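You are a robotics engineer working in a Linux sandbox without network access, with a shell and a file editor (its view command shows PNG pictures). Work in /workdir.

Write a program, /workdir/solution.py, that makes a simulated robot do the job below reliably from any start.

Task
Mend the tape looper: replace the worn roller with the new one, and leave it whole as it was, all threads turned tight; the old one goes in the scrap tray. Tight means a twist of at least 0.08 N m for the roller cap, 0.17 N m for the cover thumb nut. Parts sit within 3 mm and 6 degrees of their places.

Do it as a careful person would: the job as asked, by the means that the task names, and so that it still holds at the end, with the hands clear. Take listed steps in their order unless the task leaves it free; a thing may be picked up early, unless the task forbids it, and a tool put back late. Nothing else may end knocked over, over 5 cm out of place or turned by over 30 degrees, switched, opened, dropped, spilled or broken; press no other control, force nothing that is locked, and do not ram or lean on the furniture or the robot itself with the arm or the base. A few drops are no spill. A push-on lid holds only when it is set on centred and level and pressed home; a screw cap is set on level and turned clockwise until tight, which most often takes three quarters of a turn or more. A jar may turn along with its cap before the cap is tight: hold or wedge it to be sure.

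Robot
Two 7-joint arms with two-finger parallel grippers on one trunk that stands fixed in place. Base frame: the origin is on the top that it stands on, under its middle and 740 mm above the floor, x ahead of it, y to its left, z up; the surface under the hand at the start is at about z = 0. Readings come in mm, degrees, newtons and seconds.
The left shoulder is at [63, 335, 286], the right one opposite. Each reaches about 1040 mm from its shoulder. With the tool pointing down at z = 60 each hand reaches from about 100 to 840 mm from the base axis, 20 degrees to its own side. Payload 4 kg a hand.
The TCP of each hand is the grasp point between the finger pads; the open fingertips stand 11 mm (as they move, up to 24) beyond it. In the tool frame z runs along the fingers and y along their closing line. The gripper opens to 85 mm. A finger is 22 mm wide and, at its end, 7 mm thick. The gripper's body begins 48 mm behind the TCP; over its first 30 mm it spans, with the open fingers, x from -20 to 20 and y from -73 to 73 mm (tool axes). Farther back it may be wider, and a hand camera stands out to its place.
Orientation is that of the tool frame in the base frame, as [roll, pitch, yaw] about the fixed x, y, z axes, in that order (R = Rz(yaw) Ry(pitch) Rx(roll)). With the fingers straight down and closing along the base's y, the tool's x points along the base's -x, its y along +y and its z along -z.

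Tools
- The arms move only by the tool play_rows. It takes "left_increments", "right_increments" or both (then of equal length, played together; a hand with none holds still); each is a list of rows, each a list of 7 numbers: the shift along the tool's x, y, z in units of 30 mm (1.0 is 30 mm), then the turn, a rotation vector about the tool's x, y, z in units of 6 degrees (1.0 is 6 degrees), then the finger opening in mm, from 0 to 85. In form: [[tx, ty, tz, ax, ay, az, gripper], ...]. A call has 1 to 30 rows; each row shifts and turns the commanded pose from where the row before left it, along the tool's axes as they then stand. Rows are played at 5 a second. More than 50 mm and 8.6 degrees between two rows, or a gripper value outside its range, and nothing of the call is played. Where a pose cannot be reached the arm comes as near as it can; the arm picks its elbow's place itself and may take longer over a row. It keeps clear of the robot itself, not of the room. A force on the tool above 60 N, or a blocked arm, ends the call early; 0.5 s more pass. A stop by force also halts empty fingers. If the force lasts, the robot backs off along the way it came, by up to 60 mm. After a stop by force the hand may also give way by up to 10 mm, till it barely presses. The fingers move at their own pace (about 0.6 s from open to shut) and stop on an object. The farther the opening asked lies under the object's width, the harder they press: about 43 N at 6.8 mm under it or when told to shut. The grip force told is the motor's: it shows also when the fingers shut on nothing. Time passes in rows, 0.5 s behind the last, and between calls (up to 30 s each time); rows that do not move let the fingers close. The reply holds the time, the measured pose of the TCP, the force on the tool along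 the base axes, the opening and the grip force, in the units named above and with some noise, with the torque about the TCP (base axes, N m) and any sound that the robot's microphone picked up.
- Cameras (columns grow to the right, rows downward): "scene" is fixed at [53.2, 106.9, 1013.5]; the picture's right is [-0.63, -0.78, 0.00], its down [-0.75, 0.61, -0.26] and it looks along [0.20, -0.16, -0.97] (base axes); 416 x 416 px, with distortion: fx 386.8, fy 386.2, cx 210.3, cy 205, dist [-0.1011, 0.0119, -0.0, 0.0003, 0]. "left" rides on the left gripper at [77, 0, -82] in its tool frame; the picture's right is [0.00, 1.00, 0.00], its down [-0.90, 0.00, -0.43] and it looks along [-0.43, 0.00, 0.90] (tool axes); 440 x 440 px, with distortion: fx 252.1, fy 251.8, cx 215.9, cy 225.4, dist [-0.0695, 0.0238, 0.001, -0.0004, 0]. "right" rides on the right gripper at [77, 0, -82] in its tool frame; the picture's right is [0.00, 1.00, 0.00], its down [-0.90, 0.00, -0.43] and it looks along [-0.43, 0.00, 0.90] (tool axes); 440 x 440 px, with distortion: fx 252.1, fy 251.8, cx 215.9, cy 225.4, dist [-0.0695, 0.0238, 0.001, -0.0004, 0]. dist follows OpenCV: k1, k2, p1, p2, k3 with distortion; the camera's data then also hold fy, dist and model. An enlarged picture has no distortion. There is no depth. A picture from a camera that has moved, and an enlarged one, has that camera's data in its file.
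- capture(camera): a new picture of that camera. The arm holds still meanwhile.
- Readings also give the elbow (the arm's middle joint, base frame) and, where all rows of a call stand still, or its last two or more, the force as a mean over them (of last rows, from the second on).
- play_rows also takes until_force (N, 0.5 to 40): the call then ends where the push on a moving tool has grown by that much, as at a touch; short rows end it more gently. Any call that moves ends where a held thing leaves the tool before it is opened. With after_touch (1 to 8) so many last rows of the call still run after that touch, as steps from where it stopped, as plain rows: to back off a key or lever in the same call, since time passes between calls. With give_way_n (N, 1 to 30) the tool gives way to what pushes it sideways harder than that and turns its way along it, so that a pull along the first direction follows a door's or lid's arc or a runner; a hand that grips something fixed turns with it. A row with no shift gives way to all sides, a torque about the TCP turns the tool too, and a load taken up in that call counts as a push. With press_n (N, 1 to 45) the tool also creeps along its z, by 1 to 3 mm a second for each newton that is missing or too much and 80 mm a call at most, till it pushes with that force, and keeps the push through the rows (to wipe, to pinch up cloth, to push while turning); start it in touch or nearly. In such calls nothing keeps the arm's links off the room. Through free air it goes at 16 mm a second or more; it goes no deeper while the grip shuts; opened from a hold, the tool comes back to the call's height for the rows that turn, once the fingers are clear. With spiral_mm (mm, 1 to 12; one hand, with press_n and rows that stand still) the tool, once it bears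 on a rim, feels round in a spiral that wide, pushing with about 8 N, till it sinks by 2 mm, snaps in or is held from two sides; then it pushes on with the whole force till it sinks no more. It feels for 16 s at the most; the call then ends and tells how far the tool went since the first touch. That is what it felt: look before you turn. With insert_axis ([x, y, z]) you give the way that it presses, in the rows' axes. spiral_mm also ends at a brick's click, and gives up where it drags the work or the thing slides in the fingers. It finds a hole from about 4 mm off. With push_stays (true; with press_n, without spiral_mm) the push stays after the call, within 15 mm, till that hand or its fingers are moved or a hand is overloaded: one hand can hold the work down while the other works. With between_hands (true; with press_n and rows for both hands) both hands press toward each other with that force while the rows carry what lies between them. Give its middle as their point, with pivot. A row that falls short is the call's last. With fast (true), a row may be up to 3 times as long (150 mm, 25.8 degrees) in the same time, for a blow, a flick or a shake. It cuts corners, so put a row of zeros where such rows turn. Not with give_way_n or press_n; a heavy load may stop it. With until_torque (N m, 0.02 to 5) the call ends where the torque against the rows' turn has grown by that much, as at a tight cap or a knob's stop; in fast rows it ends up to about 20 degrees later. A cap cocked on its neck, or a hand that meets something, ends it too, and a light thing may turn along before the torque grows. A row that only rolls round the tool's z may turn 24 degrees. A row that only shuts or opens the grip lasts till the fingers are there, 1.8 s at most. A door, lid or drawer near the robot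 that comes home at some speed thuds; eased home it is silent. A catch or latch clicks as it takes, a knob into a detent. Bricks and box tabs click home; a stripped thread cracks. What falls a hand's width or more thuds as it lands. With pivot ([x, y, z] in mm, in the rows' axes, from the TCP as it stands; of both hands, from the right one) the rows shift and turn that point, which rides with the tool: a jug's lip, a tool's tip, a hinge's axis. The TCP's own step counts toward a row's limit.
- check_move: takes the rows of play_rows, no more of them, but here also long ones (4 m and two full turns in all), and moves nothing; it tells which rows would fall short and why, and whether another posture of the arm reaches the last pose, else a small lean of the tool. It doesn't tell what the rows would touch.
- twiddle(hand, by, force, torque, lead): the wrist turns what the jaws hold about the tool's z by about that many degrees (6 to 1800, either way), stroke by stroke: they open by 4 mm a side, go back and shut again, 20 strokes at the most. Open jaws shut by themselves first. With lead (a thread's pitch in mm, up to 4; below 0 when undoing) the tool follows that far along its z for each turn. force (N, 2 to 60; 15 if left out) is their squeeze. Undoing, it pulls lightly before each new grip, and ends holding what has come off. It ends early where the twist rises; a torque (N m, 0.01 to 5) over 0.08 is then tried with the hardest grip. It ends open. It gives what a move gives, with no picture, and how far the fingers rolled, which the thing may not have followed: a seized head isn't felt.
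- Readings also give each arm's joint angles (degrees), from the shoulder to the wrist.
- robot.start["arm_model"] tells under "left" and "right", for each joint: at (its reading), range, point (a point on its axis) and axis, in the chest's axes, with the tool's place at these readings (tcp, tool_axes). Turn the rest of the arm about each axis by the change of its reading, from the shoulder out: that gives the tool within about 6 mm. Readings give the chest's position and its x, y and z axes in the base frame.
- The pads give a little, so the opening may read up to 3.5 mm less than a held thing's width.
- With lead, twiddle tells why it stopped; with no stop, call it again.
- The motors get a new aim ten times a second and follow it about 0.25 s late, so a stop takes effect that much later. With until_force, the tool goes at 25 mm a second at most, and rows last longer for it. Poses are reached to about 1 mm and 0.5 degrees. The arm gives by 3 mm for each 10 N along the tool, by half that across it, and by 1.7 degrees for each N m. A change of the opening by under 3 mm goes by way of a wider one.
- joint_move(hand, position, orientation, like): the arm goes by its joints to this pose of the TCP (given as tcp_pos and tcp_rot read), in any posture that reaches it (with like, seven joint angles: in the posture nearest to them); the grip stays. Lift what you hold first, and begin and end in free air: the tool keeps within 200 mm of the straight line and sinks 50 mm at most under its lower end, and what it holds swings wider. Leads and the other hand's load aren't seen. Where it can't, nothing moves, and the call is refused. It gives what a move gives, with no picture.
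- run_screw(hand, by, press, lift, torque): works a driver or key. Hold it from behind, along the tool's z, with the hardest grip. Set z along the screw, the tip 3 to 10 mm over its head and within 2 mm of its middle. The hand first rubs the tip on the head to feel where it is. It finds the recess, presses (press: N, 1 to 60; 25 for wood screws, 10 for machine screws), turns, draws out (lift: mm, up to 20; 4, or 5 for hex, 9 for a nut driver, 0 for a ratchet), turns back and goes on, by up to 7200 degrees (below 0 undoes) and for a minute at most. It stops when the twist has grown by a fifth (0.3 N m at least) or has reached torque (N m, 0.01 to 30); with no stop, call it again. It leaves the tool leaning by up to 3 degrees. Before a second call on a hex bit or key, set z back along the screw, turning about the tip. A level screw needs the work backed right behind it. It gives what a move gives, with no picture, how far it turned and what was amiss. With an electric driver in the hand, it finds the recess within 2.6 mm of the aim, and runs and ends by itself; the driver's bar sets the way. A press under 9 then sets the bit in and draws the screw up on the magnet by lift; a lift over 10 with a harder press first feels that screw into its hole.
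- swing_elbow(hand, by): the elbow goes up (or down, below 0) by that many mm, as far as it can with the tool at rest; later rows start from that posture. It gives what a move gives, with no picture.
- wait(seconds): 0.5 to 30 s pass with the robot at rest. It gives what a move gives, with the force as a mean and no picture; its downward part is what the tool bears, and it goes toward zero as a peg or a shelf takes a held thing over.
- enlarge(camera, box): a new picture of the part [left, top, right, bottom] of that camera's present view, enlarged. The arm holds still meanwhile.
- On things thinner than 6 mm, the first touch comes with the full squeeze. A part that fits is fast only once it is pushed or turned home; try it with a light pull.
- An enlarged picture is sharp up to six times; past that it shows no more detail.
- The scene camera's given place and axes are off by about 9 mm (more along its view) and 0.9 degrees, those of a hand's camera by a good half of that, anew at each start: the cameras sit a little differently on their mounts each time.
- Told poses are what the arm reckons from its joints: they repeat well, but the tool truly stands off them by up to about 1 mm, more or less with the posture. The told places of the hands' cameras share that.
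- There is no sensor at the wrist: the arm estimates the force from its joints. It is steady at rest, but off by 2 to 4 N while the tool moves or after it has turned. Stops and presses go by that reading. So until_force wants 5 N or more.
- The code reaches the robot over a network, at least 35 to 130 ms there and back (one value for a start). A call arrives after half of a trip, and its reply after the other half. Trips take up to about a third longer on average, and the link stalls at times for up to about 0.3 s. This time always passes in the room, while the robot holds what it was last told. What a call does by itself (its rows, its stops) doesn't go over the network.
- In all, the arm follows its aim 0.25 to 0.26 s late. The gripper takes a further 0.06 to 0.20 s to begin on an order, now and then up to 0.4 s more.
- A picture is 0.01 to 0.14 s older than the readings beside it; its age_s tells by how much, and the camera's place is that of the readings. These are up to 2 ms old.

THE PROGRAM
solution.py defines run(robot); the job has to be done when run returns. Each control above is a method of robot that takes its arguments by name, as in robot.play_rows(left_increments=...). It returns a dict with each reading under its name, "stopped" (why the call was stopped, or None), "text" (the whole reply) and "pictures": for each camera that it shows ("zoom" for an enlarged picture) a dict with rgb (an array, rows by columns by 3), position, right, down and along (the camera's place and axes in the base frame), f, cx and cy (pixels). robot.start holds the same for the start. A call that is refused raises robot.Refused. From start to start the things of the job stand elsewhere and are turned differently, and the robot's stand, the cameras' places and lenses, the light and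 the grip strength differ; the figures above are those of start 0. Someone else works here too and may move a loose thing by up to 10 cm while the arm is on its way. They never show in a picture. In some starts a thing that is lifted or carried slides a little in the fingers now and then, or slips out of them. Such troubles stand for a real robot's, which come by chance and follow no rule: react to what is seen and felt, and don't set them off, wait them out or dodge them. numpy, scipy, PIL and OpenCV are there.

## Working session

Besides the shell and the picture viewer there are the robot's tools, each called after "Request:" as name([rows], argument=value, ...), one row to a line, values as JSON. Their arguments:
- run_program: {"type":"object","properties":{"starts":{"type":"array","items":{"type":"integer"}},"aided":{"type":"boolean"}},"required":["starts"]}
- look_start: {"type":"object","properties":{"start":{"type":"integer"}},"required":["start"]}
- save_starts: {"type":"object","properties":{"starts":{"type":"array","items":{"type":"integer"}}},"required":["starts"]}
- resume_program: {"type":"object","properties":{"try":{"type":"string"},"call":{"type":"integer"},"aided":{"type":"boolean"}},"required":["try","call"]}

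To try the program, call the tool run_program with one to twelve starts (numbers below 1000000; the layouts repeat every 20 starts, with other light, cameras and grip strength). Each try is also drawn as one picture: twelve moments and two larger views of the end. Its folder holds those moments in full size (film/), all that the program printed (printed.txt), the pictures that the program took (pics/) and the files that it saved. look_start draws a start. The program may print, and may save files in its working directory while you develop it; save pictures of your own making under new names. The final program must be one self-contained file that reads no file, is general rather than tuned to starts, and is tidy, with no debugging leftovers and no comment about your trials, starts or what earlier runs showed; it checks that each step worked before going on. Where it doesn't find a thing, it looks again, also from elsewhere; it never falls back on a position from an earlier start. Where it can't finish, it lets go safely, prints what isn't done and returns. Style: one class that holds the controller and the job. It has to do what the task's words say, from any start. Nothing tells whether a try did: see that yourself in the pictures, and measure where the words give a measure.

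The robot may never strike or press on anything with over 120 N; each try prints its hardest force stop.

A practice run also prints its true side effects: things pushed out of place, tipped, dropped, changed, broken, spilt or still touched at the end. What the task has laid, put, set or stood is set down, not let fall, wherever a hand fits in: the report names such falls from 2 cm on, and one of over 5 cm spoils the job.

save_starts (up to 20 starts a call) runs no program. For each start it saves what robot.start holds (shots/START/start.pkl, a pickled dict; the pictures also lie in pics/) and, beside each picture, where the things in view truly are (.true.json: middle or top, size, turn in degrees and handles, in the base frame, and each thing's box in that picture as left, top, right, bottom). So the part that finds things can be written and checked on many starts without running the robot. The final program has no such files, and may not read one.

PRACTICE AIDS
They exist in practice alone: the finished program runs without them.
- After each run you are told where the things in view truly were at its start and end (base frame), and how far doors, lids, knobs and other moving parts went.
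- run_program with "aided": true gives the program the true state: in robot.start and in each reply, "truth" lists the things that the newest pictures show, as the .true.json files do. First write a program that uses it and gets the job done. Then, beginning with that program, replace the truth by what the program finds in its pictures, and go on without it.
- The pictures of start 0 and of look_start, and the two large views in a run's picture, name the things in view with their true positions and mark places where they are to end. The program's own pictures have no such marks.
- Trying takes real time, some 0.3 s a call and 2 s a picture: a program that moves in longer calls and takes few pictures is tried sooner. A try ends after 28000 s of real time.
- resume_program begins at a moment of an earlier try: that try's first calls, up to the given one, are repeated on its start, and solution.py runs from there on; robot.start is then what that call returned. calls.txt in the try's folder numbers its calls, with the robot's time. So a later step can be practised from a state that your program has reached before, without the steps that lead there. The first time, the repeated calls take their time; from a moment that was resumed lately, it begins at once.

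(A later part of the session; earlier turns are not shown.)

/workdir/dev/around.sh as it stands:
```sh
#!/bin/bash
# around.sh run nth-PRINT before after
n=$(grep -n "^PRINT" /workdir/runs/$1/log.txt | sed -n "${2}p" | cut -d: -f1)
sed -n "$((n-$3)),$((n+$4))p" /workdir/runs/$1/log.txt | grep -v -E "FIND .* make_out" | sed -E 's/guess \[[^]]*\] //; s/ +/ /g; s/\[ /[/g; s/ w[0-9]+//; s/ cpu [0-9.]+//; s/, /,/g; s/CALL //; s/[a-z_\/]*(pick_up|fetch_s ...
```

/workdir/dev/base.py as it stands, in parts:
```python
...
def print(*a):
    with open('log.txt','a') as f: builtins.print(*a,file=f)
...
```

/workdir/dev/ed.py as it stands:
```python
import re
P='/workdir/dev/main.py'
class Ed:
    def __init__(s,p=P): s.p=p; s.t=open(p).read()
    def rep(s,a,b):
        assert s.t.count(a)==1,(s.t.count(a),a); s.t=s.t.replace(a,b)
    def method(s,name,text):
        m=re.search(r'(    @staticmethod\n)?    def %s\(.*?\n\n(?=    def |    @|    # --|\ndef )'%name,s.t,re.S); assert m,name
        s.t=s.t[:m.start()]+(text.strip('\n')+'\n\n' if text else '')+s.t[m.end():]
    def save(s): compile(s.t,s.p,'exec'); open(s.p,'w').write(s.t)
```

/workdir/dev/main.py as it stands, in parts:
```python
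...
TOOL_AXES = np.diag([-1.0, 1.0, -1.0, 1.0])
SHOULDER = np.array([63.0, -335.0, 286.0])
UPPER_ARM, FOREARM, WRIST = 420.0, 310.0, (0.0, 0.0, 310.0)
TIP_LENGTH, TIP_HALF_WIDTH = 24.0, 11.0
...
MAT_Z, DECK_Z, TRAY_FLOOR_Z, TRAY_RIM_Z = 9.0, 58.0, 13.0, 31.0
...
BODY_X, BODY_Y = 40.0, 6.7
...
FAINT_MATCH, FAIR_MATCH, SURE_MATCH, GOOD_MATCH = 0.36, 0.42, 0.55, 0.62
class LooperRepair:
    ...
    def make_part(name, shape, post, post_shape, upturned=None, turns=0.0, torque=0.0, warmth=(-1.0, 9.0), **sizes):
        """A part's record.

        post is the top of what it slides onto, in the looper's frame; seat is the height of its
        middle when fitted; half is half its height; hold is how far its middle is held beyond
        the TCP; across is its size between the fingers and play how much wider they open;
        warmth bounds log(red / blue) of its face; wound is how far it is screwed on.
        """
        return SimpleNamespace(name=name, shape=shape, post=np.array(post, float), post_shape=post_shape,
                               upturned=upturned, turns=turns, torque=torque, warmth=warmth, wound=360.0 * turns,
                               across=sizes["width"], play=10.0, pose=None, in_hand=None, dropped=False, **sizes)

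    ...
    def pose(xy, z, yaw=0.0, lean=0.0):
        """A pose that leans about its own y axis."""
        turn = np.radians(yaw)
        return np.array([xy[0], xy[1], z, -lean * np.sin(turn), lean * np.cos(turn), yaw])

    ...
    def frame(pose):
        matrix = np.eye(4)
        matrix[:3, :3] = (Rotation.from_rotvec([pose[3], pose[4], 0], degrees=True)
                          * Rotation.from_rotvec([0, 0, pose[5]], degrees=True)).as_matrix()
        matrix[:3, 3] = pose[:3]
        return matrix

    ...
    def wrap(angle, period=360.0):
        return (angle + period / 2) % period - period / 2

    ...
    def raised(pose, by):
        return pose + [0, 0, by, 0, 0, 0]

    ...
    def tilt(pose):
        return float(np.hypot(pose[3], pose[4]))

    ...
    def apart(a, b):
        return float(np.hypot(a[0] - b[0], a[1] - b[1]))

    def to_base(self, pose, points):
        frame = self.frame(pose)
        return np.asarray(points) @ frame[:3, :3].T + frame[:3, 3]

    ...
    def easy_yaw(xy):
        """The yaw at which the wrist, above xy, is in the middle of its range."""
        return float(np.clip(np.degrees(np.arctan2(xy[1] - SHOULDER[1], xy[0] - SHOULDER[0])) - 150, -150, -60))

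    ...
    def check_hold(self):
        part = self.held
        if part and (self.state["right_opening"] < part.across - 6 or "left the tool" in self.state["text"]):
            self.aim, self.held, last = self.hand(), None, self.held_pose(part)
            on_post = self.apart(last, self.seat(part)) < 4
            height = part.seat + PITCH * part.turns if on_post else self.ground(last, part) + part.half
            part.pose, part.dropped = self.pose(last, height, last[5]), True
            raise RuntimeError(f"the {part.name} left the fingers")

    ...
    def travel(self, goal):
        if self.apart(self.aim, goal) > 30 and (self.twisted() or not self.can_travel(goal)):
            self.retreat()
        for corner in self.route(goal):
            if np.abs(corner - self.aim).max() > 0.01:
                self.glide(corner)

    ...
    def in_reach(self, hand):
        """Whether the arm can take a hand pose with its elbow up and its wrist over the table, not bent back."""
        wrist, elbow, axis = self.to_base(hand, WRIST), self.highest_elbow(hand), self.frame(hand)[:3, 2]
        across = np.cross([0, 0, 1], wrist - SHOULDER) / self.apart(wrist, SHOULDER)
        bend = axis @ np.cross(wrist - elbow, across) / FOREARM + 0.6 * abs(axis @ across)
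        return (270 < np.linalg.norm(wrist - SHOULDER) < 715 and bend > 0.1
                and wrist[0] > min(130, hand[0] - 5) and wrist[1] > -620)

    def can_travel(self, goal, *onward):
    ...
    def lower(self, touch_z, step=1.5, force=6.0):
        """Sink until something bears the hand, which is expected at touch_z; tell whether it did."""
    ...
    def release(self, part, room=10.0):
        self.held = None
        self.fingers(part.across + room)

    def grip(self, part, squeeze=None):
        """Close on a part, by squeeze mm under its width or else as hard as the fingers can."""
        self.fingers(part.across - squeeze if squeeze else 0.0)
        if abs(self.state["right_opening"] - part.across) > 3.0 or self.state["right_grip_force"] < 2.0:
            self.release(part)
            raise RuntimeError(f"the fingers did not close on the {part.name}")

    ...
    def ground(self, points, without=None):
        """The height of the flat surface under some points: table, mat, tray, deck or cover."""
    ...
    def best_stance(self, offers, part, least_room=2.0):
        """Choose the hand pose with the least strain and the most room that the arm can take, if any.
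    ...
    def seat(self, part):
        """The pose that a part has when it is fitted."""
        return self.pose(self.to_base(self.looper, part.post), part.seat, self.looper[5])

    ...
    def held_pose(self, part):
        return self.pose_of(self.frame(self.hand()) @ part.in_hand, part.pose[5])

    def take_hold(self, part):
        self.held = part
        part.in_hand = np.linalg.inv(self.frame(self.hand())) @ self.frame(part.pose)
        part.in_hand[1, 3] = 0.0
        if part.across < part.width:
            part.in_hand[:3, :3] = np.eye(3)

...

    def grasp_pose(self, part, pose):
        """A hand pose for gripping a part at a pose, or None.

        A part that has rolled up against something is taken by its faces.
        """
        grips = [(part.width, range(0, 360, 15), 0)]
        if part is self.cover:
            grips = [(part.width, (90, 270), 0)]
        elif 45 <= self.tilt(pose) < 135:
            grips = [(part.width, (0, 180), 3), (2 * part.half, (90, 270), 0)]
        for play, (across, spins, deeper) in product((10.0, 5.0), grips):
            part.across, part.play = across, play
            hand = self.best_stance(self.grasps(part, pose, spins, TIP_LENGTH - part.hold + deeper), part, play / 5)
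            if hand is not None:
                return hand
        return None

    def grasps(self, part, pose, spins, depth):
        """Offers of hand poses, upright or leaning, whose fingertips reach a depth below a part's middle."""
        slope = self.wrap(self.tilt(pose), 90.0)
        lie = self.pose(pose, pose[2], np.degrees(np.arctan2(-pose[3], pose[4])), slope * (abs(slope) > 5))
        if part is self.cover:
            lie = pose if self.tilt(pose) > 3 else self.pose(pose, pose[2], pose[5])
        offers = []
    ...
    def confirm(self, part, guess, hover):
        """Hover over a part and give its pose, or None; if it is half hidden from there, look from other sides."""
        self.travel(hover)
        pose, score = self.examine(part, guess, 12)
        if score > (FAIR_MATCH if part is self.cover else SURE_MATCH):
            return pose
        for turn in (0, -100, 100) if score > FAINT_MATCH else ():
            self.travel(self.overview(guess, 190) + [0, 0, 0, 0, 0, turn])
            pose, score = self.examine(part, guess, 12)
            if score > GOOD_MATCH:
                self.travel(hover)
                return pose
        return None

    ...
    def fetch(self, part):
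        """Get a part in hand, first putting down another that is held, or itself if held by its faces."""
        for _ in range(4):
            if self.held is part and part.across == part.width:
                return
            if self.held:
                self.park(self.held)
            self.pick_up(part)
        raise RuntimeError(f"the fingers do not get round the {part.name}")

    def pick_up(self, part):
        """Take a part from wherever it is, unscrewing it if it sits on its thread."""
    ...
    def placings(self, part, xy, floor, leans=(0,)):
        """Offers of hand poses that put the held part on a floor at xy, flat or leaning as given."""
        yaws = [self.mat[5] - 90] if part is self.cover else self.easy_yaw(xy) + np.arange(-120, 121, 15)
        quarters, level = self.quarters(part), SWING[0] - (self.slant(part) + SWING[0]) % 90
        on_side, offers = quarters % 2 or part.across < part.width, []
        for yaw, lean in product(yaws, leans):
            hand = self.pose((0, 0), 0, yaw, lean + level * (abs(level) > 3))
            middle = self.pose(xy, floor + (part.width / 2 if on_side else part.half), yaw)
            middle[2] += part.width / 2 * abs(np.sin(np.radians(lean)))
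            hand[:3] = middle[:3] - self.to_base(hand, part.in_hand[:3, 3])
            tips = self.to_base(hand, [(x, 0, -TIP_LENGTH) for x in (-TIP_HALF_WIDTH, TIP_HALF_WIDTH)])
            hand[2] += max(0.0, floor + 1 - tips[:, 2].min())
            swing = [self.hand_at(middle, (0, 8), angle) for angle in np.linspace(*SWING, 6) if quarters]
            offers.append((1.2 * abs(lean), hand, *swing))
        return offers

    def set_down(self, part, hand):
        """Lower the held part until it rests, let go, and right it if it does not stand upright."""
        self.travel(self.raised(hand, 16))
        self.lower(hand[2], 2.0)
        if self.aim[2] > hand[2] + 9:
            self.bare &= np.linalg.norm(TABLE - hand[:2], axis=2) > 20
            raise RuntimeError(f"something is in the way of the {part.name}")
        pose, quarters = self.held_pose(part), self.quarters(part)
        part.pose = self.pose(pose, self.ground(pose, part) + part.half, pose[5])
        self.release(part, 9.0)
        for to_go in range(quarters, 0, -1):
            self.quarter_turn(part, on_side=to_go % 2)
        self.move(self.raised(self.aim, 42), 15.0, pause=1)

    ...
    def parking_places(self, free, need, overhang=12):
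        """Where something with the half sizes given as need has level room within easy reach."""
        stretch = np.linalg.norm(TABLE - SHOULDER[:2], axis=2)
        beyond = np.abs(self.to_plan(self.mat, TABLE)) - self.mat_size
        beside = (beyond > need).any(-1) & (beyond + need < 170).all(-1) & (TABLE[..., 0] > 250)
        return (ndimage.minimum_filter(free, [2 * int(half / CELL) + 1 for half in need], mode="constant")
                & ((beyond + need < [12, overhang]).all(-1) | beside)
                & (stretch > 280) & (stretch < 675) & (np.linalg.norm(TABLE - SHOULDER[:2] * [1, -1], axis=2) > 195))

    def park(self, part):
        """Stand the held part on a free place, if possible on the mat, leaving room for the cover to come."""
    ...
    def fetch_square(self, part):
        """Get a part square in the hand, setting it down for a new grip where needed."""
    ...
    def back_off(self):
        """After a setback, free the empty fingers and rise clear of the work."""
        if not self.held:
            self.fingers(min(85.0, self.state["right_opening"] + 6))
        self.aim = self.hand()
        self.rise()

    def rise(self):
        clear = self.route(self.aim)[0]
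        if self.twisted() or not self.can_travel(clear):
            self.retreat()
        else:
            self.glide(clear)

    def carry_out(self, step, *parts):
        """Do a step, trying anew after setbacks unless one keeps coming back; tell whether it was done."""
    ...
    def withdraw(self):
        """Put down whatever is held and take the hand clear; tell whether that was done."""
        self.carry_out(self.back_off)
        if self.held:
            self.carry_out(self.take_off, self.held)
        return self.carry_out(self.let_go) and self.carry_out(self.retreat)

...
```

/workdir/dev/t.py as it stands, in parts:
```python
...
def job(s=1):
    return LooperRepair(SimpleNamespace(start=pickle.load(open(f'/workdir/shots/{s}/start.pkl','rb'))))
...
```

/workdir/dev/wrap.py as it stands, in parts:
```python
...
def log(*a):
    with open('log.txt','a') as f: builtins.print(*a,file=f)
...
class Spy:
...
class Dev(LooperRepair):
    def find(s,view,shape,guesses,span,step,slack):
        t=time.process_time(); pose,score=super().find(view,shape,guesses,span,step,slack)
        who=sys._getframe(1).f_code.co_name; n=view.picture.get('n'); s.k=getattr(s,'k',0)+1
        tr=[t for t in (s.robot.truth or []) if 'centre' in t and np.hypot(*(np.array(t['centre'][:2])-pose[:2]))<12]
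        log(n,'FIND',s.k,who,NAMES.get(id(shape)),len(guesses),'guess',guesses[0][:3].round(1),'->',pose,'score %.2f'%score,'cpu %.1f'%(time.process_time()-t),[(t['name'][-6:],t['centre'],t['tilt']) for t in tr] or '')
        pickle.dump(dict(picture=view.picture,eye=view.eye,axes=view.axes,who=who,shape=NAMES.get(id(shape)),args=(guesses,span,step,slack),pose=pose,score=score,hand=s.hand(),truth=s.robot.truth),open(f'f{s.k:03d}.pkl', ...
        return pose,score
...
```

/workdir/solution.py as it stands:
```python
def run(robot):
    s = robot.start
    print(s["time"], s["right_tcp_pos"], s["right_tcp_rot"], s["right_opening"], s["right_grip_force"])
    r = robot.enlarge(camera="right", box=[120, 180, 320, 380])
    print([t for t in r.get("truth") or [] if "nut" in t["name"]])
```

```bash
cd /workdir/dev; cat > e_tmp.py <<'E'
from ed import *
e=Ed()
e.rep("""SHOULDER = np.array([63.0, -335.0, 286.0])
""","""SHOULDER, LEFT_SHOULDER = np.array([63.0, -335.0, 286.0]), np.array([63.0, 335.0, 286.0])
""")
e.rep("TABLE - SHOULDER[:2] * [1, -1]","TABLE - LEFT_SHOULDER[:2]")
e.rep("""        the TCP; across is its size between the fingers and play how much wider they open;
        warmth bounds log(red / blue) of its face; wound is how far it is screwed on.""",
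"""        the TCP; least and across bound its size between the fingers and play is how much wider
        they open; warmth bounds log(red / blue) of its face; wound is how far it is screwed on.""")
e.rep("""                               across=sizes["width"], play=10.0, pose=None, in_hand=None, dropped=False, **sizes)""",
"""                               least=sizes["width"], across=sizes["width"], play=10.0, pose=None, in_hand=None,
                               dropped=False, **sizes)""")
e.rep("""self.state["right_opening"] < part.across - 6""","""self.state["right_opening"] < part.least - 6""")
e.rep("""        if abs(self.state["right_opening"] - part.across) > 3.0 or self.state["right_grip_force"] < 2.0:""",
"""        if not part.least - 3 <= self.state["right_opening"] <= part.across + 3 or self.state["right_grip_force"] < 2:""")
e.rep("""        if part.across < part.width:
""","""        if part.least < part.width:
""")
e.rep("quarters % 2 or part.across < part.width","quarters % 2 or part.least < part.width")
e.rep("self.held is part and part.across == part.width","self.held is part and part.least == part.width")
e.rep("or itself if held by its faces.","or itself if not held by its rim.")
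e.rep('''        """Whether the arm can take a hand pose with its elbow up and its wrist over the table, not bent back."""''',
'''        """Whether a hand pose leaves the elbow up, the wrist over the table and not bent back, and the arms apart."""''')
e.rep("""                and wrist[0] > min(130, hand[0] - 5) and wrist[1] > -620)""",
"""                and wrist[0] > min(130, hand[0] - 5) and wrist[1] > -620
                and self.apart(hand[:3] + 70 * axis, LEFT_SHOULDER) > 130)""")
e.method("grasp_pose",'''
    def grasp_pose(self, part, pose):
        """A hand pose for gripping a part at a pose, or None.

        A part that has rolled up against something is taken by its faces or, failing that, askew.
        """
        width, thickness, all_round = part.width, 2 * part.half, np.arange(0, 360, 15)
        grips = [(width, width, pose, all_round, 0)]
        if part is self.cover:
            grips = [(width, width, pose, (90, 270), 0)]
        elif 45 <= self.tilt(pose) < 135:
            grips = [(width, width, pose, (0, 180), 3), (thickness, thickness, pose, (90, 270), 0)]
        choices = list(product((10.0, 5.0), grips))
        if part is not self.cover and 10 < self.tilt(pose) < 170:
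            askew = (thickness, np.hypot(width, thickness), self.pose(pose, pose[2]), all_round + self.looper[5], 3)
            choices.append((6.0, askew))
        for play, (least, across, lie, spins, deeper) in choices:
            part.least, part.across, part.play = least, across, play
            hand = self.best_stance(self.grasps(part, lie, spins, TIP_LENGTH - part.hold + deeper), part, play / 5)
            if hand is not None:
                return hand
        return None
''')
e.save()
E
python e_tmp.py; rm e_tmp.py; awk 'length>120' main.py; grep -n "\.across" main.py | cut -c1-150
cat > a_tmp.py <<'E'
from t import *
j=job(15); j.can_travel=lambda *a:True
j.looper=j.pose((271,-78),0,0); j.mat=j.pose((340,-70),0,0); j.mat_size=np.array([162,398.]); j.backdrop=[]; j.tray=j.pose((405,200),0,0)
for p in (j.nuts[0],j.cover,j.cap): p.pose=j.seat(p)
n=j.nuts[1]
for y in (69,67):
  for az in (-90,-60,-30,0,40):
    for tl in (46,90):
        t=time.time(); h=j.grasp_pose(n,j.pose((369,y),20.5,az,tl)); print(y,az,tl,h,n.least,round(n.across),n.play,'%.1f'%(time.time()-t))
j.looper=j.pose((220,-27),0,0); j.mat=j.pose((290,-20),0,0); j.tray=j.pose((355,250),0,0)
for xy in ((152,287),(140,250),(180,335),(200,300),(130,220)): print(xy,j.grasp_pose(j.cap,j.pose(xy,15.5)))
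E
python a_tmp.py
```

```text
350:        self.fingers(part.across + room)
354:        self.fingers(part.across - squeeze if squeeze else 0.0)
355:        if not part.least - 3 <= self.state["right_opening"] <= part.across + 3 or self.state["right_grip_force"] < 2:
648:                room = min(self.clearance(hand, part.across + part.play, blocks) for hand in hands)
925:            part.least, part.across, part.play = least, across, play
1005:        self.fingers(part.across + part.play)
69 -90 46 [369.    75.89  39.13  -6.     0.   -90.  ] 25.0 25 10.0 0.1
69 -90 90 [369.  69.  37.  -0.   0. -90.] 25.0 25 10.0 0.1
69 -60 46 [369.  69.  37.  -0.   0. -90.] 16.0 30 6.0 2.1
69 -60 90 [369.  69.  37.  -0.   0. -90.] 16.0 30 6.0 2.4
69 -30 46 [369.  69.  37.  -0.   0. -90.] 16.0 30 6.0 2.3
69 -30 90 [369.  69.  37.  -0.   0. -90.] 16.0 30 6.0 2.7
69 0 46 [369.  69.  37.  -0.   0. -90.] 16.0 30 6.0 2.2
69 0 90 [369.  69.  40.  -0.   0. -90.] 16.0 16 10.0 0.4
69 40 46 [369.  69.  37.  -0.   0. -90.] 16.0 30 6.0 2.0
69 40 90 [369.  69.  37.  -0.   0. -90.] 16.0 30 6.0 2.4
67 -90 46 [369.    73.89  39.13  -6.     0.   -90.  ] 25.0 25 10.0 0.1
67 -90 90 [369.  67.  37.  -0.   0. -90.] 25.0 25 10.0 0.1
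67 -60 46 [369.  67.  37.  -0.   0. -90.] 16.0 30 6.0 2.1
67 -60 90 [369.  67.  37.  -0.   0. -90.] 16.0 30 6.0 2.4
67 -30 46 [369.  67.  37.  -0.   0. -90.] 16.0 30 6.0 2.1
67 -30 90 [369.  67.  37.  -0.   0. -90.] 16.0 30 6.0 2.5
67 0 46 [369.  67.  37.  -0.   0. -90.] 16.0 30 6.0 2.2
67 0 90 [369.  67.  40.  -0.   0. -90.] 16.0 16 10.0 0.4
67 40 46 [369.  67.  37.  -0.   0. -90.] 16.0 30 6.0 2.0
67 40 90 [369.  67.  37.  -0.   0. -90.] 16.0 30 6.0 2.3
(152, 287) [153.41 281.72  37.85  27.05   7.25 -75.  ]
(140, 250) [141.07 248.14  37.26  10.39   6.   -60.  ]
(180, 335) [181.86 333.93  37.26   6.    10.39 -30.  ]
(200, 300) [200.  300.   35.5  -0.    0.  -75. ]
(130, 220) [130.  220.   35.5  -0.    0.  -60. ]
```

```bash
cd /workdir; cat > dev/askew.py <<'E'
CAP_CALLS=620
class Test(Dev):
    tip=False; force=None
    def quarters(s,part): return 1 if s.tip else super().quarters(part)
    def quarter_turn(s,part,on_side):
        if s.tip: on_side=0
        s.tip=False; super().quarter_turn(part,on_side)
    def grasp_pose(s,part,pose):
        s.only=s.force is not None and 10<s.tilt(pose)<170; s.az=np.degrees(np.arctan2(-pose[3],pose[4]))
        try: return super().grasp_pose(part,pose)
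        finally: s.only=False
    only=False
    def best_stance(s,offers,part,least_room=2.0):
        if s.only:
            if part.across<=part.width: return None
            offers=[o for o in offers if abs(s.wrap(o[1][5]-s.az-s.force,180))<8]
        return super().best_stance(offers,part,least_room)
    def tipped(s,part):
        s.fetch_square(part); s.tip=True
        try: s.park(part)
        finally: s.tip=False
    def askew(s,part):
        s.pick_up(part); builtins.print('askew',part.name[-6:],s.force,'tilt %.0f'%s.tilt(part.pose),'g',s.state['right_opening']); s.force=None
    def to_wall(s,part):
        if not s.held: return
        s.rise(); xy=s.to_base(s.looper,[BODY_X+30,BODY_Y-125-part.width/2-3,0])
        h=s.best_stance(s.placings(part,xy,MAT_Z),part,1.0)
        if h is None: return builtins.print('no wall stance')
        s.set_down(part,h)
    def to_base_of_arm(s,part):
        s.fetch_square(part); s.rise()
        h=s.best_stance(s.placings(part,s.spot,MAT_Z,(0,12,20,28,36)),part)
        if h is None: return builtins.print('no base stance')
        s.set_down(part,h); s.rise(); s.travel(s.pose((300,100),168,-90)); part.pose=s.pose((225,225),part.pose[2]); part.dropped=True
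    def run(s):
        rng=np.random.default_rng(int(abs(s.state['right_tcp_pos'][0])*10))
        if not(s.carry_out(s.survey) and s.carry_out(s.approach,s.new)): return
        part=[s.nuts[0],s.nuts[1],s.new][rng.integers(3)]
        s.spot=[(152,287),(168,315),(146,262)][rng.integers(3)]
        if s.mat[0]<300:
            builtins.print('base',s.spot,s.carry_out(s.to_base_of_arm,part),s.carry_out(s.fetch_square,part),s.robot.n)
        while s.robot.n<380:
            if not s.carry_out(s.tipped,part): break
            s.force=int(rng.choice([-60,-45,-30,30,45,60]))
            ok=s.carry_out(s.askew,part) and s.carry_out(s.to_wall,part) and s.carry_out(s.fetch_square,part)
            builtins.print('round',ok,s.robot.n)
            if not ok: break
        s.withdraw()
Dev0=Dev
def run(robot):
    spy=Spy(robot); job=spy.job=Test(spy)
    try: job.run()
    except SystemExit: pass
    except Exception as e: log(traceback.format_exc()); builtins.print('CRASH',repr(e)[:80])
E
sed -i 's/^        pickle.dump(dict(picture=view.picture/        if who!="make_out": pickle.dump(dict(picture=view.picture/' dev/wrap.py
cat dev/main.py dev/wrap.py dev/askew.py > solution.py; python -c "import solution"
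```

```text
(no output)
```

Request:
run_program(starts=[1005,1004,1010,1015,1001,1002], aided=true)

```text
start 1005: the program ran to its end; ended at 561 s after 460 calls; force stops 0; side effects: none; picture: runs/031_start1005/film.png
truly, at the start (base frame, mm): new roller middle [299.0, -225.0, 17.0], turned -49.0 degrees; roller cover middle [220.0, -27.0, 109.0], turned -90.0 degrees; cover thumb nut middle [220.0, 52.0, 110.0], turned -90.0 degrees; cover thumb nut middle [220.0, -105.0, 110.0], turned -90.0 degrees; scrap tray top [355.0, 250.0, 13.0], turned -90.0 degrees; tape looper leaflet middle [563.0, -20.0, 133.0], turned -90.0 degrees; scrap tray middle [355.0, 250.0, 20.0], turned -90.0 degrees; tape looper middle [260.0, -20.0, 61.0], turned -90.0 degrees; repair project board middle [290.0, -20.0, 5.0], turned -90.0 degrees
truly, at the end (base frame, mm): new roller middle [248.0, 177.0, 17.0], turned -112.0 degrees; roller cover middle [220.0, -26.0, 109.0], turned -90.0 degrees; cover thumb nut middle [220.0, 52.0, 110.0], turned -90.0 degrees; cover thumb nut middle [220.0, -105.0, 110.0], turned -90.0 degrees; scrap tray top [355.0, 250.0, 13.0], turned -90.0 degrees
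Setback: the arm fell short of its aim.
base (152, 287) True True 158
askew roller 60 tilt 90 g 15.2
round True 331
askew roller -30 tilt 90 g 34.8
round True 446

start 1004: the program ran to its end; ended at 643 s after 445 calls; force stops 0; side effects: none; picture: runs/031_start1004/film.png
truly, at the start (base frame, mm): new roller middle [327.0, -201.0, 17.0], turned 136.0 degrees; roller cover middle [220.0, -27.0, 109.0], turned -90.0 degrees; cover thumb nut middle [220.0, 52.0, 110.0], turned -90.0 degrees; cover thumb nut middle [220.0, -105.0, 110.0], turned -90.0 degrees; scrap tray top [355.0, 250.0, 13.0], turned -90.0 degrees; tape looper leaflet middle [572.0, 24.0, 133.0], turned -91.0 degrees; tape looper middle [260.0, -20.0, 61.0], turned -90.0 degrees; scrap tray middle [355.0, 250.0, 20.0], turned -90.0 degrees; repair project board middle [290.0, -20.0, 5.0], turned -90.0 degrees
truly, at the end (base frame, mm): new roller middle [327.0, -201.0, 17.0], turned 136.0 degrees; roller cover middle [221.0, -27.0, 109.0], turned -90.0 degrees; cover thumb nut middle [220.0, 52.0, 110.0], turned -90.0 degrees; cover thumb nut middle [395.0, -312.0, 17.0], turned 83.0 degrees; scrap tray top [355.0, 250.0, 13.0], turned -90.0 degrees
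base (168, 315) True True 154
askew mb nut -30 tilt 90 g 26.5
no wall stance
round True 294
askew mb nut -60 tilt 90 g 15.9
no wall stance
round True 432

start 1010: the program ran to its end; ended at 716 s after 534 calls; force stops 0; side effects: none; picture: runs/031_start1010/film.png
truly, at the start (base frame, mm): new roller middle [274.0, -130.0, 17.0], turned 124.0 degrees; roller cover middle [220.0, 23.0, 109.0], turned -90.0 degrees; cover thumb nut middle [220.0, 102.0, 110.0], turned -90.0 degrees; cover thumb nut middle [220.0, -55.0, 110.0], turned -90.0 degrees; scrap tray top [355.0, 300.0, 13.0], turned -90.0 degrees; tape looper leaflet middle [570.0, 34.0, 133.0], turned -90.0 degrees; tape looper middle [260.0, 30.0, 61.0], turned -90.0 degrees; repair project board middle [290.0, 30.0, 5.0], turned -90.0 degrees; scrap tray middle [355.0, 300.0, 20.0], turned -90.0 degrees
truly, at the end (base frame, mm): new roller middle [274.0, -130.0, 17.0], turned 124.0 degrees; roller cover middle [220.0, 23.0, 109.0], turned -90.0 degrees; cover thumb nut middle [419.0, -306.0, 17.0], turned -7.0 degrees; cover thumb nut middle [220.0, -55.0, 110.0], turned -90.0 degrees; scrap tray top [355.0, 300.0, 13.0], turned -90.0 degrees
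Setback: the left thumb nut left the fingers.
base (152, 287) True True 232
askew mb nut 45 tilt 0 g 23.9
no wall stance
round True 282
Setback: the left thumb nut left the fingers.
askew mb nut 30 tilt 90 g 26.8
no wall stance
round True 521

start 1015: the program ran to its end; ended at 618 s after 439 calls; force stops 0; side effects: none; picture: runs/031_start1015/film.png
truly, at the start (base frame, mm): new roller middle [221.0, -327.0, 17.0], turned 76.0 degrees; roller cover middle [270.0, -76.0, 109.0], turned -90.0 degrees; cover thumb nut middle [270.0, 2.0, 110.0], turned -90.0 degrees; cover thumb nut middle [270.0, -155.0, 110.0], turned -90.0 degrees; scrap tray top [405.0, 200.0, 13.0], turned -90.0 degrees; tape looper leaflet middle [624.0, -100.0, 133.0], turned -90.0 degrees; scrap tray middle [405.0, 200.0, 20.0], turned -90.0 degrees; tape looper middle [310.0, -70.0, 61.0], turned -90.0 degrees; repair project board middle [340.0, -70.0, 5.0], turned -90.0 degrees
truly, at the end (base frame, mm): new roller middle [236.0, -390.0, 17.0], turned 76.0 degrees; roller cover middle [270.0, -77.0, 109.0], turned -90.0 degrees; cover thumb nut middle [270.0, 2.0, 110.0], turned -90.0 degrees; cover thumb nut middle [470.0, -531.0, 8.0], turned -53.0 degrees; scrap tray top [405.0, 200.0, 13.0], turned -90.0 degrees
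askew mb nut 45 tilt 90 g 24.7
no wall stance
round True 245
askew mb nut 45 tilt 90 g 24.7
no wall stance
Setback: something is in the way of the right thumb nut.
Setback: something is in the way of the right thumb nut.
Setback: something is in the way of the right thumb nut.
Setback: something is in the way of the right thumb nut.
round False 330
Setback: something is in the way of the right thumb nut.
Setback: something is in the way of the right thumb nut.
Setback: something is in the way of the right thumb nut.
Setback: the right thumb nut left the fingers.
Setback: the right thumb nut left the fingers.

start 1001: the program ran to its end; ended at 562 s after 415 calls; force stops 0; side effects: none; picture: runs/031_start1001/film.png
truly, at the start (base frame, mm): new roller middle [320.0, -253.0, 17.0], turned 24.0 degrees; roller cover middle [270.0, 23.0, 109.0], turned -90.0 degrees; cover thumb nut middle [270.0, 102.0, 110.0], turned -90.0 degrees; cover thumb nut middle [270.0, -55.0, 110.0], turned -90.0 degrees; scrap tray top [405.0, 300.0, 13.0], turned -90.0 degrees; scrap tray middle [405.0, 300.0, 20.0], turned -90.0 degrees; tape looper leaflet middle [613.0, 30.0, 133.0], turned -90.0 degrees; tape looper middle [310.0, 30.0, 61.0], turned -90.0 degrees; repair project board middle [340.0, 30.0, 5.0], turned -90.0 degrees
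truly, at the end (base frame, mm): new roller middle [441.0, -221.0, 17.0], turned 22.0 degrees; roller cover middle [270.0, 24.0, 109.0], turned -90.0 degrees; cover thumb nut middle [270.0, 102.0, 110.0], turned -90.0 degrees; cover thumb nut middle [270.0, -55.0, 110.0], turned -90.0 degrees; scrap tray top [405.0, 300.0, 13.0], turned -90.0 degrees
askew roller -60 tilt 90 g 15.2
round True 256
askew roller 30 tilt 90 g 35.2
round True 401

start 1002: the program ran to its end; ended at 918 s after 559 calls; force stops 0; side effects: none; picture: runs/031_start1002/film.png
truly, at the start (base frame, mm): new roller middle [194.0, -261.0, 17.0], turned -152.0 degrees; roller cover middle [270.0, -27.0, 109.0], turned -90.0 degrees; cover thumb nut middle [270.0, 52.0, 110.0], turned -90.0 degrees; cover thumb nut middle [270.0, -105.0, 110.0], turned -90.0 degrees; scrap tray top [405.0, 250.0, 13.0], turned -90.0 degrees; tape looper leaflet middle [613.0, -20.0, 133.0], turned -90.0 degrees; scrap tray middle [405.0, 250.0, 20.0], turned -90.0 degrees; tape looper middle [310.0, -20.0, 61.0], turned -90.0 degrees; repair project board middle [340.0, -20.0, 5.0], turned -90.0 degrees
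truly, at the end (base frame, mm): new roller middle [194.0, -261.0, 17.0], turned -152.0 degrees; roller cover middle [270.0, -27.0, 109.0], turned -90.0 degrees; cover thumb nut middle [270.0, 52.0, 110.0], turned -90.0 degrees; cover thumb nut middle [342.0, -161.0, 21.0], turned 42.0 degrees; scrap tray top [405.0, 250.0, 13.0], turned -90.0 degrees
askew mb nut -30 tilt 90 g 25.5
Setback: the right thumb nut was not found where the hand can get at it.
Setback: the right thumb nut was not found where the hand can get at it.
Setback: the right thumb nut was not found where the hand can get at it.
Setback: the right thumb nut was not found where the hand can get at it.
round False 554
```

```bash
cd /workdir; cp dev/main.py solution.py; W=190 dev/around.sh 031_start1015 1 26 8; echo; echo ==== ; W=190 dev/around.sh 031_start1002 1 95 0 | grep -v "glide/move" | head -50
```

```text
276 EXAM right thumb nut right [441.49 -284.16 21.53 -89.37 12.61 75. ] 0.81
278 approach/confirm/travel/glide/move t 429.0 [444.2 -284.6 168.3 -0.5 -0.2 -120. ] F [-0.1,2.7,0.7] Tz -0.03 g 41.3 0.1 
279 approach/confirm/travel/glide/move t 430.8 [441.1 -282.9 168. -0.3 -0.3 -60.1] F [-1.3,1.4,2.3] Tz 0.02 g 41.3 0.0 
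280 approach/confirm/travel/glide/move t 432.2 [441.3 -283.8 79.8 -0.3 -0.2 -60.2] F [-1.9,3.1,4.4] Tz -0.05 g 41.3 0.0 
281 EXAM right thumb nut right [441.17 -284.25 21.52 -89.26 12.83 75. ] 0.80
282 fingers t 435.2 [441.4 -283.7 80. -0.3 -0.2 -60.2] F [-2.0,3.0,3.3] Tz -0.06 g 35.3 0.1 
283 descend/settle/move t 436.5 [440.8 -283.9 60.4 -0.3 -0.2 -60.2] F [-2.6,2.1,3.8] Tz -0.08 g 35.3 0.1 
284 descend/move until_force=9 t 438.1 [440.7 -284.2 37.9 -0.3 -0.2 -60.2] F [1.3,0.2,-0.3] Tz 0.1 g 35.3 0.1 
285 descend/settle/move t 439.1 [441. -284.2 38.3 -0.3 -0.2 -60.2] F [0.9,0.0,-0.3] Tz 0.06 g 35.3 0.1 
286 grip/fingers t 440.2 [441. -284.2 38.4 -0.3 -0.2 -60.2] F [0.3,0.3,-0.5] Tz 0.13 g 24.7 41.8 
287 move until_force=10 t 442.2 [441. -284.3 65.7 -0.3 -0.2 -60.2] F [0.6,0.1,-2.6] Tz 0.0 g 24.7 41.4 
287 STEP to_wall right thumb nut t 442.2 looper [270.16 -76.97 0. 0. 0. -0.05]
289 rise/glide/move t 444.2 [441.5 -283.3 169. -0.2 -0. -59.8] F [-0.5,-0.5,-1.4] Tz -0.04 g 24.7 42.0 
289 STEP fetch_square right thumb nut t 444.2 looper [270.16 -76.97 0. 0. 0. -0.05]
291 fetch/park/rise/glide/move t 445.3 [441.2 -283.3 168.6 -0.3 0.1 -59.8] F [-0.2,-0.3,-0.9] Tz -0.05 g 24.7 41.5 
294 fetch/park/set_down/travel/glide/move t 447.5 [440.4 -283.8 168.6 -0.2 -0. -112.2] F [1.9,-0.4,-2.7] Tz -0.15 g 24.7 41.4 
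295 fetch/park/set_down/travel/glide/move t 449.3 [440.1 -285.6 54.8 -0.2 0.1 -112.1] F [2.2,0.1,-1.1] Tz -0.1 g 24.7 42.1 
296 fetch/park/set_down/lower/move until_force=6.0 t 451.0 [441.6 -285. 52.1 -0.2 -0.1 -112.1] F [-0.8,0.0,5.9] Tz -0.01 g 11.3 41.9 stopped in row 5 (right hand): FORCE
297 fetch/park/set_down/lower/move until_force=6.0 t 452.2 [440.6 -285. 52.1 -0.2 0.1 -112.1] F [0.3,-0.5,0.3] Tz -0.04 g 11.3 41.8 stopped in row 3 (right hand): FORCE
PRINT Setback: something is in the way of the right thumb nut.
299 back_off/rise/glide/move t 454.2 [440.7 -285.5 168.5 -0.2 -0. -112.1] F [0.0,-0.8,0.0] Tz 0.05 g 11.3 42.1 
301 fetch/park/rise/glide/move t 455.3 [440.6 -285.5 168.1 -0.2 -0. -112.1] F [0.0,-0.5,0.1] Tz 0.02 g 11.3 42.2 
305 fetch/park/set_down/travel/glide/move t 457.4 [440.4 -348.3 168.1 -0.2 0. -120.1] F [0.2,0.9,-0.9] Tz 0.04 g 11.3 41.5 
306 fetch/park/set_down/travel/glide/move t 459.2 [440.1 -348.6 54.6 -0.2 0. -120.1] F [0.8,-0.7,0.7] Tz -0.08 g 11.3 41.9 
307 fetch/park/set_down/lower/move until_force=6.0 t 460.7 [441.2 -348.6 52.2 -0.2 0.1 -120. ] F [-0.2,0.5,1.3] Tz 0.11 g 11.3 41.1 stopped in row 4 (right hand): FORCE
308 fetch/park/set_down/lower/move until_force=6.0 t 461.9 [441.2 -348.4 52.2 -0.2 0. -120. ] F [-0.8,-0.8,-0.1] Tz 0.0 g 11.3 41.7 stopped in row 3 (right hand): FORCE
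PRINT Setback: something is in the way of the right thumb nut.
310 back_off/rise/glide/move t 463.8 [440.7 -348.3 168.6 -0.2 0. -120. ] F [-1.4,0.2,-2.5] Tz -0.04 g 11.3 41.7 

====
242 EXAM right thumb nut right [381.04 -165.78 17. 0.01 -0. 0. ] 0.00
243 EXAM right thumb nut right [318.24 -165.51 17.01 0.03 -0.03 -0. ] 0.00
246 SPOTS [210. -267. 17.] [345. -171. 17.] [177. -258. 8.]
247 EXAM right thumb nut right [202.4 -267.22 21.39 5.17 23.42 345. ] 0.34
248 EXAM right thumb nut right [340.74 -160.15 21.62 -65.65 -60.28 -49.87] 0.80
253 EXAM right thumb nut right [339.56 -158.89 17.01 0.03 0.01 -0. ] 0.16
256 SPOTS [342. -165. 17.] [561. -198. 8.] [321. -18. 66.] [561. -102. 8.] [393. -153. 17.]
257 EXAM right thumb nut right [341.38 -160.67 21.52 -66.78 -60.5 135. ] 0.66
261 EXAM right thumb nut right [339.83 -158.79 17.01 0.02 0.01 -0. ] 0.17
264 SPOTS [324. -18. 66.] [282. 33. 110.] [342. -159. 17.] [252. 87. 66.] [195. 177. 17.]
265 EXAM right thumb nut right [321.78 -17.33 66.03 0.09 -0.09 0. ] 0.00
266 EXAM right thumb nut right [269.7 45.4 114.72 -46.45 75.21 -146.6 ] 0.43
267 EXAM right thumb nut right [341.53 -160.61 21.55 -66.15 -61.56 -49.12] 0.72
271 EXAM right thumb nut right [339.27 -159.25 17.02 0.01 0.08 -0. ] 0.16
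276 EXAM right thumb nut right [271.52 58.16 116.75 86.5 -24.28 73.64] 0.12
PRINT Setback: the right thumb nut was not found where the hand can get at it.
```

```bash
cd /workdir; J=1 W=230 dev/around.sh 031_start1005 1 6 4; echo; W=170 dev/around.sh 031_start1015 8 4 0; W=170 dev/around.sh 031_start1015 9 8 0
cd dev; cat > e_tmp.py <<'E'
from ed import *
e=Ed()
e.rep("""        self.travel(self.raised(hand, 16))
        self.lower(hand[2], 2.0)
        if self.aim[2] > hand[2] + 9:""","""        highest = self.raised(hand, 9 + part.across - part.least)
        self.travel(self.raised(highest, 7))
        self.lower(hand[2], 2.0)
        if self.aim[2] > highest[2]:""")
e.rep("""        for turn in (0, -100, 100) if score > FAINT_MATCH else ():""",
"""        sight_line = np.linspace(guess[:3], (self.frame(hover) @ self.mount)[:3, 3], 30)
        hidden = (sight_line[:, 2] < self.ground(sight_line, part) + 5).any()
        for turn in (0, -100, 100) if hidden or score > FAINT_MATCH else ():""")
e.rep("if it is half hidden from there","if it is hidden from there")
e.save()
E
python e_tmp.py; rm e_tmp.py
```

```text
101 approach/leads/travel/glide/move t 127.3 [224.6 224.2 299.4 0.1 -0.2 -76.3] F [1.2,-1.3,-1.0] Tz -0.3 g 84.8 0.1 J [55,46,-50,51,33,94,12] 
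102 SPOTS [150. 294. 17.] [225. -249. 17.] [192. -450. 8.] [225. -87. 110.] [315. 216. 21.]
103 EXAM new roller right [150.42 293.15 16.63 -0.09 -0.03 0. ] 0.85
106 approach/confirm/travel/glide/move t 129.6 [188.6 256.2 233.9 12.2 7.3 -67.2] F [2.6,0.1,-1.2] Tz -0.13 g 48.0 0.0 J [46,48,-57,70,33,69,16] 
107 approach/confirm/travel/glide/move t 130.8 [154.5 287.7 171.2 23.5 14.4 -58.3] F [1.0,-2.8,-1.9] Tz -0.16 g 48.0 0.0 J [41,53,-60,83,37,45,21] right hand out of reach,approached as far as the arm can: row 3 (row 3: the arm wou
PRINT Setback: the arm fell short of its aim.
108 back_off/fingers t 131.8 [154.5 287.5 170.9 23.5 14.5 -58.3] F [-0.8,-1.8,-2.4] Tz -0.17 g 54.0 0.2 J [41,53,-60,83,37,45,21] 
110 back_off/rise/glide/move t 132.8 [154.5 287.6 170.9 23.4 14.5 -58.3] F [-1.3,-1.9,-2.8] Tz -0.22 g 54.0 0.0 J [41,53,-60,83,37,45,21] 
111 back_off/rise/glide by=58.53519158823963 t 133.9 [154.5 287.5 171. 23.5 14.4 -58.3] F [1.6,-2.4,-2.2] Tz -0.11 g 54.0 0.0 J [42,51,-56,84,32,43,24] right hand out of reach,approached as far as the arm can: row 1
113 approach/leads/travel/glide/move t 135.3 [189. 255.5 235.9 12. 7.3 -67.1] F [-0.3,0.3,-2.4] Tz -0.03 g 84.8 0.0 J [47,46,-52,70,28,68,19] 

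362 withdraw/take_off/fetch/park/set_down/lower/move until_force=6.0 t 511.3 [305.9 120.2 52.1 0.1 -0.1 -88.1] F [-0.2,-1.1,1.4] Tz 0.03 g 11.3 41.8 stopped in row 3 (rig
363 withdraw/take_off/fetch/park/set_down/lower/move until_force=6.0 t 512.6 [305.9 120.1 52.1 0. -0.1 -88.1] F [-1.0,-0.3,0.1] Tz -0.01 g 11.3 41.8 stopped in row 3 (rig
PRINT Setback: something is in the way of the right thumb nut.
365 withdraw/back_off/rise/glide/move t 514.6 [305.9 120.6 169. 0.1 -0.1 -88.1] F [0.1,0.3,-2.1] Tz -0.04 g 0.0 30.1 
PRINT Setback: the right thumb nut left the fingers.
375 EXAM right thumb nut right [321.97 122.72 17.02 -166.48 68.19 135.45] 0.79
376 fingers t 524.0 [321.8 122.3 77.7 -0.1 -0. -88.6] F [-0.9,0.7,-0.1] Tz -0.1 g 35.5 0.1 
377 descend/settle/move t 525.0 [321.7 122.4 58. -0.1 -0. -88.6] F [0.3,-0.4,-1.4] Tz -0.04 g 35.5 0.0 
378 descend/move until_force=9 t 526.6 [321.8 122.7 36.2 -0.1 0.1 -88.6] F [-1.2,0.6,0.8] Tz 0.0 g 35.5 0.0 
379 descend/settle/move t 527.7 [321.8 122.7 36.2 -0.1 -0. -88.6] F [-1.4,0.6,0.5] Tz 0.01 g 35.5 0.0 
380 grip/fingers t 528.7 [321.7 122.7 36.2 -0.1 -0. -88.6] F [-1.2,0.5,0.3] Tz 0.02 g 24.5 41.6 
381 move until_force=10 t 530.7 [322.3 122.8 63.3 -0.1 -0. -88.6] F [1.0,0.6,-1.3] Tz -0.06 g 0.0 33.9 
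PRINT Setback: the right thumb nut left the fingers.
```

```bash
cd /workdir; cat > dev/drops.py <<'E'
CAP_CALLS=640
def print(*a): log('PRINT',*a)
class Test(Dev):
    def drop(s,part):
        s.rise(); xy=s.to_base(s.looper,[s.rng.uniform(-15,110),s.rng.choice([-1,1])*s.rng.uniform(105,200),0])
        s.travel(s.pose(xy,s.rng.choice([168,168,140]),s.easy_yaw(xy)+s.rng.uniform(-70,70)))
        last=s.held_pose(part); s.release(part,14); part.pose,part.dropped=s.pose(last,s.ground(last,part)+part.half,last[5]),True
        log(s.robot.n,'DROP',part.name,last)
    def twice(s,step,part):
        for k in range(5):
            try:
                if k: s.back_off()
                step(part); return True
            except (RuntimeError,s.robot.Refused) as e:
                print('Setback',e); s.nf+='not found' in str(e)
                if s.nf>=2: break
        return False
    def run(s):
        s.rng=np.random.default_rng(int(abs(s.state['right_tcp_pos'][0])*10)+SEED)
        if not(s.carry_out(s.survey) and s.carry_out(s.approach,s.new)): return
        part=[s.nuts[0],s.nuts[1],s.new][s.rng.integers(3)]; res=''
        ok=s.carry_out(s.fetch_square,part)
        while ok and s.robot.n<430:
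            s.nf=0
            try: s.drop(part)
            except RuntimeError as e: print('drop',e)
            ok=s.twice(s.fetch_square,part); res+='+-'[not ok]; log(s.robot.n,'RESULT',ok)
        builtins.print(part.name,res)
def run(robot):
    spy=Spy(robot); job=spy.job=Test(spy)
    try: job.run()
    except SystemExit: pass
    except Exception as e: log(traceback.format_exc()); builtins.print('CRASH',repr(e)[:80])
E
(cat dev/main.py dev/wrap.py dev/drops.py; echo SEED=0) > solution.py; python -c "import solution"
```

```text
(no output)
```

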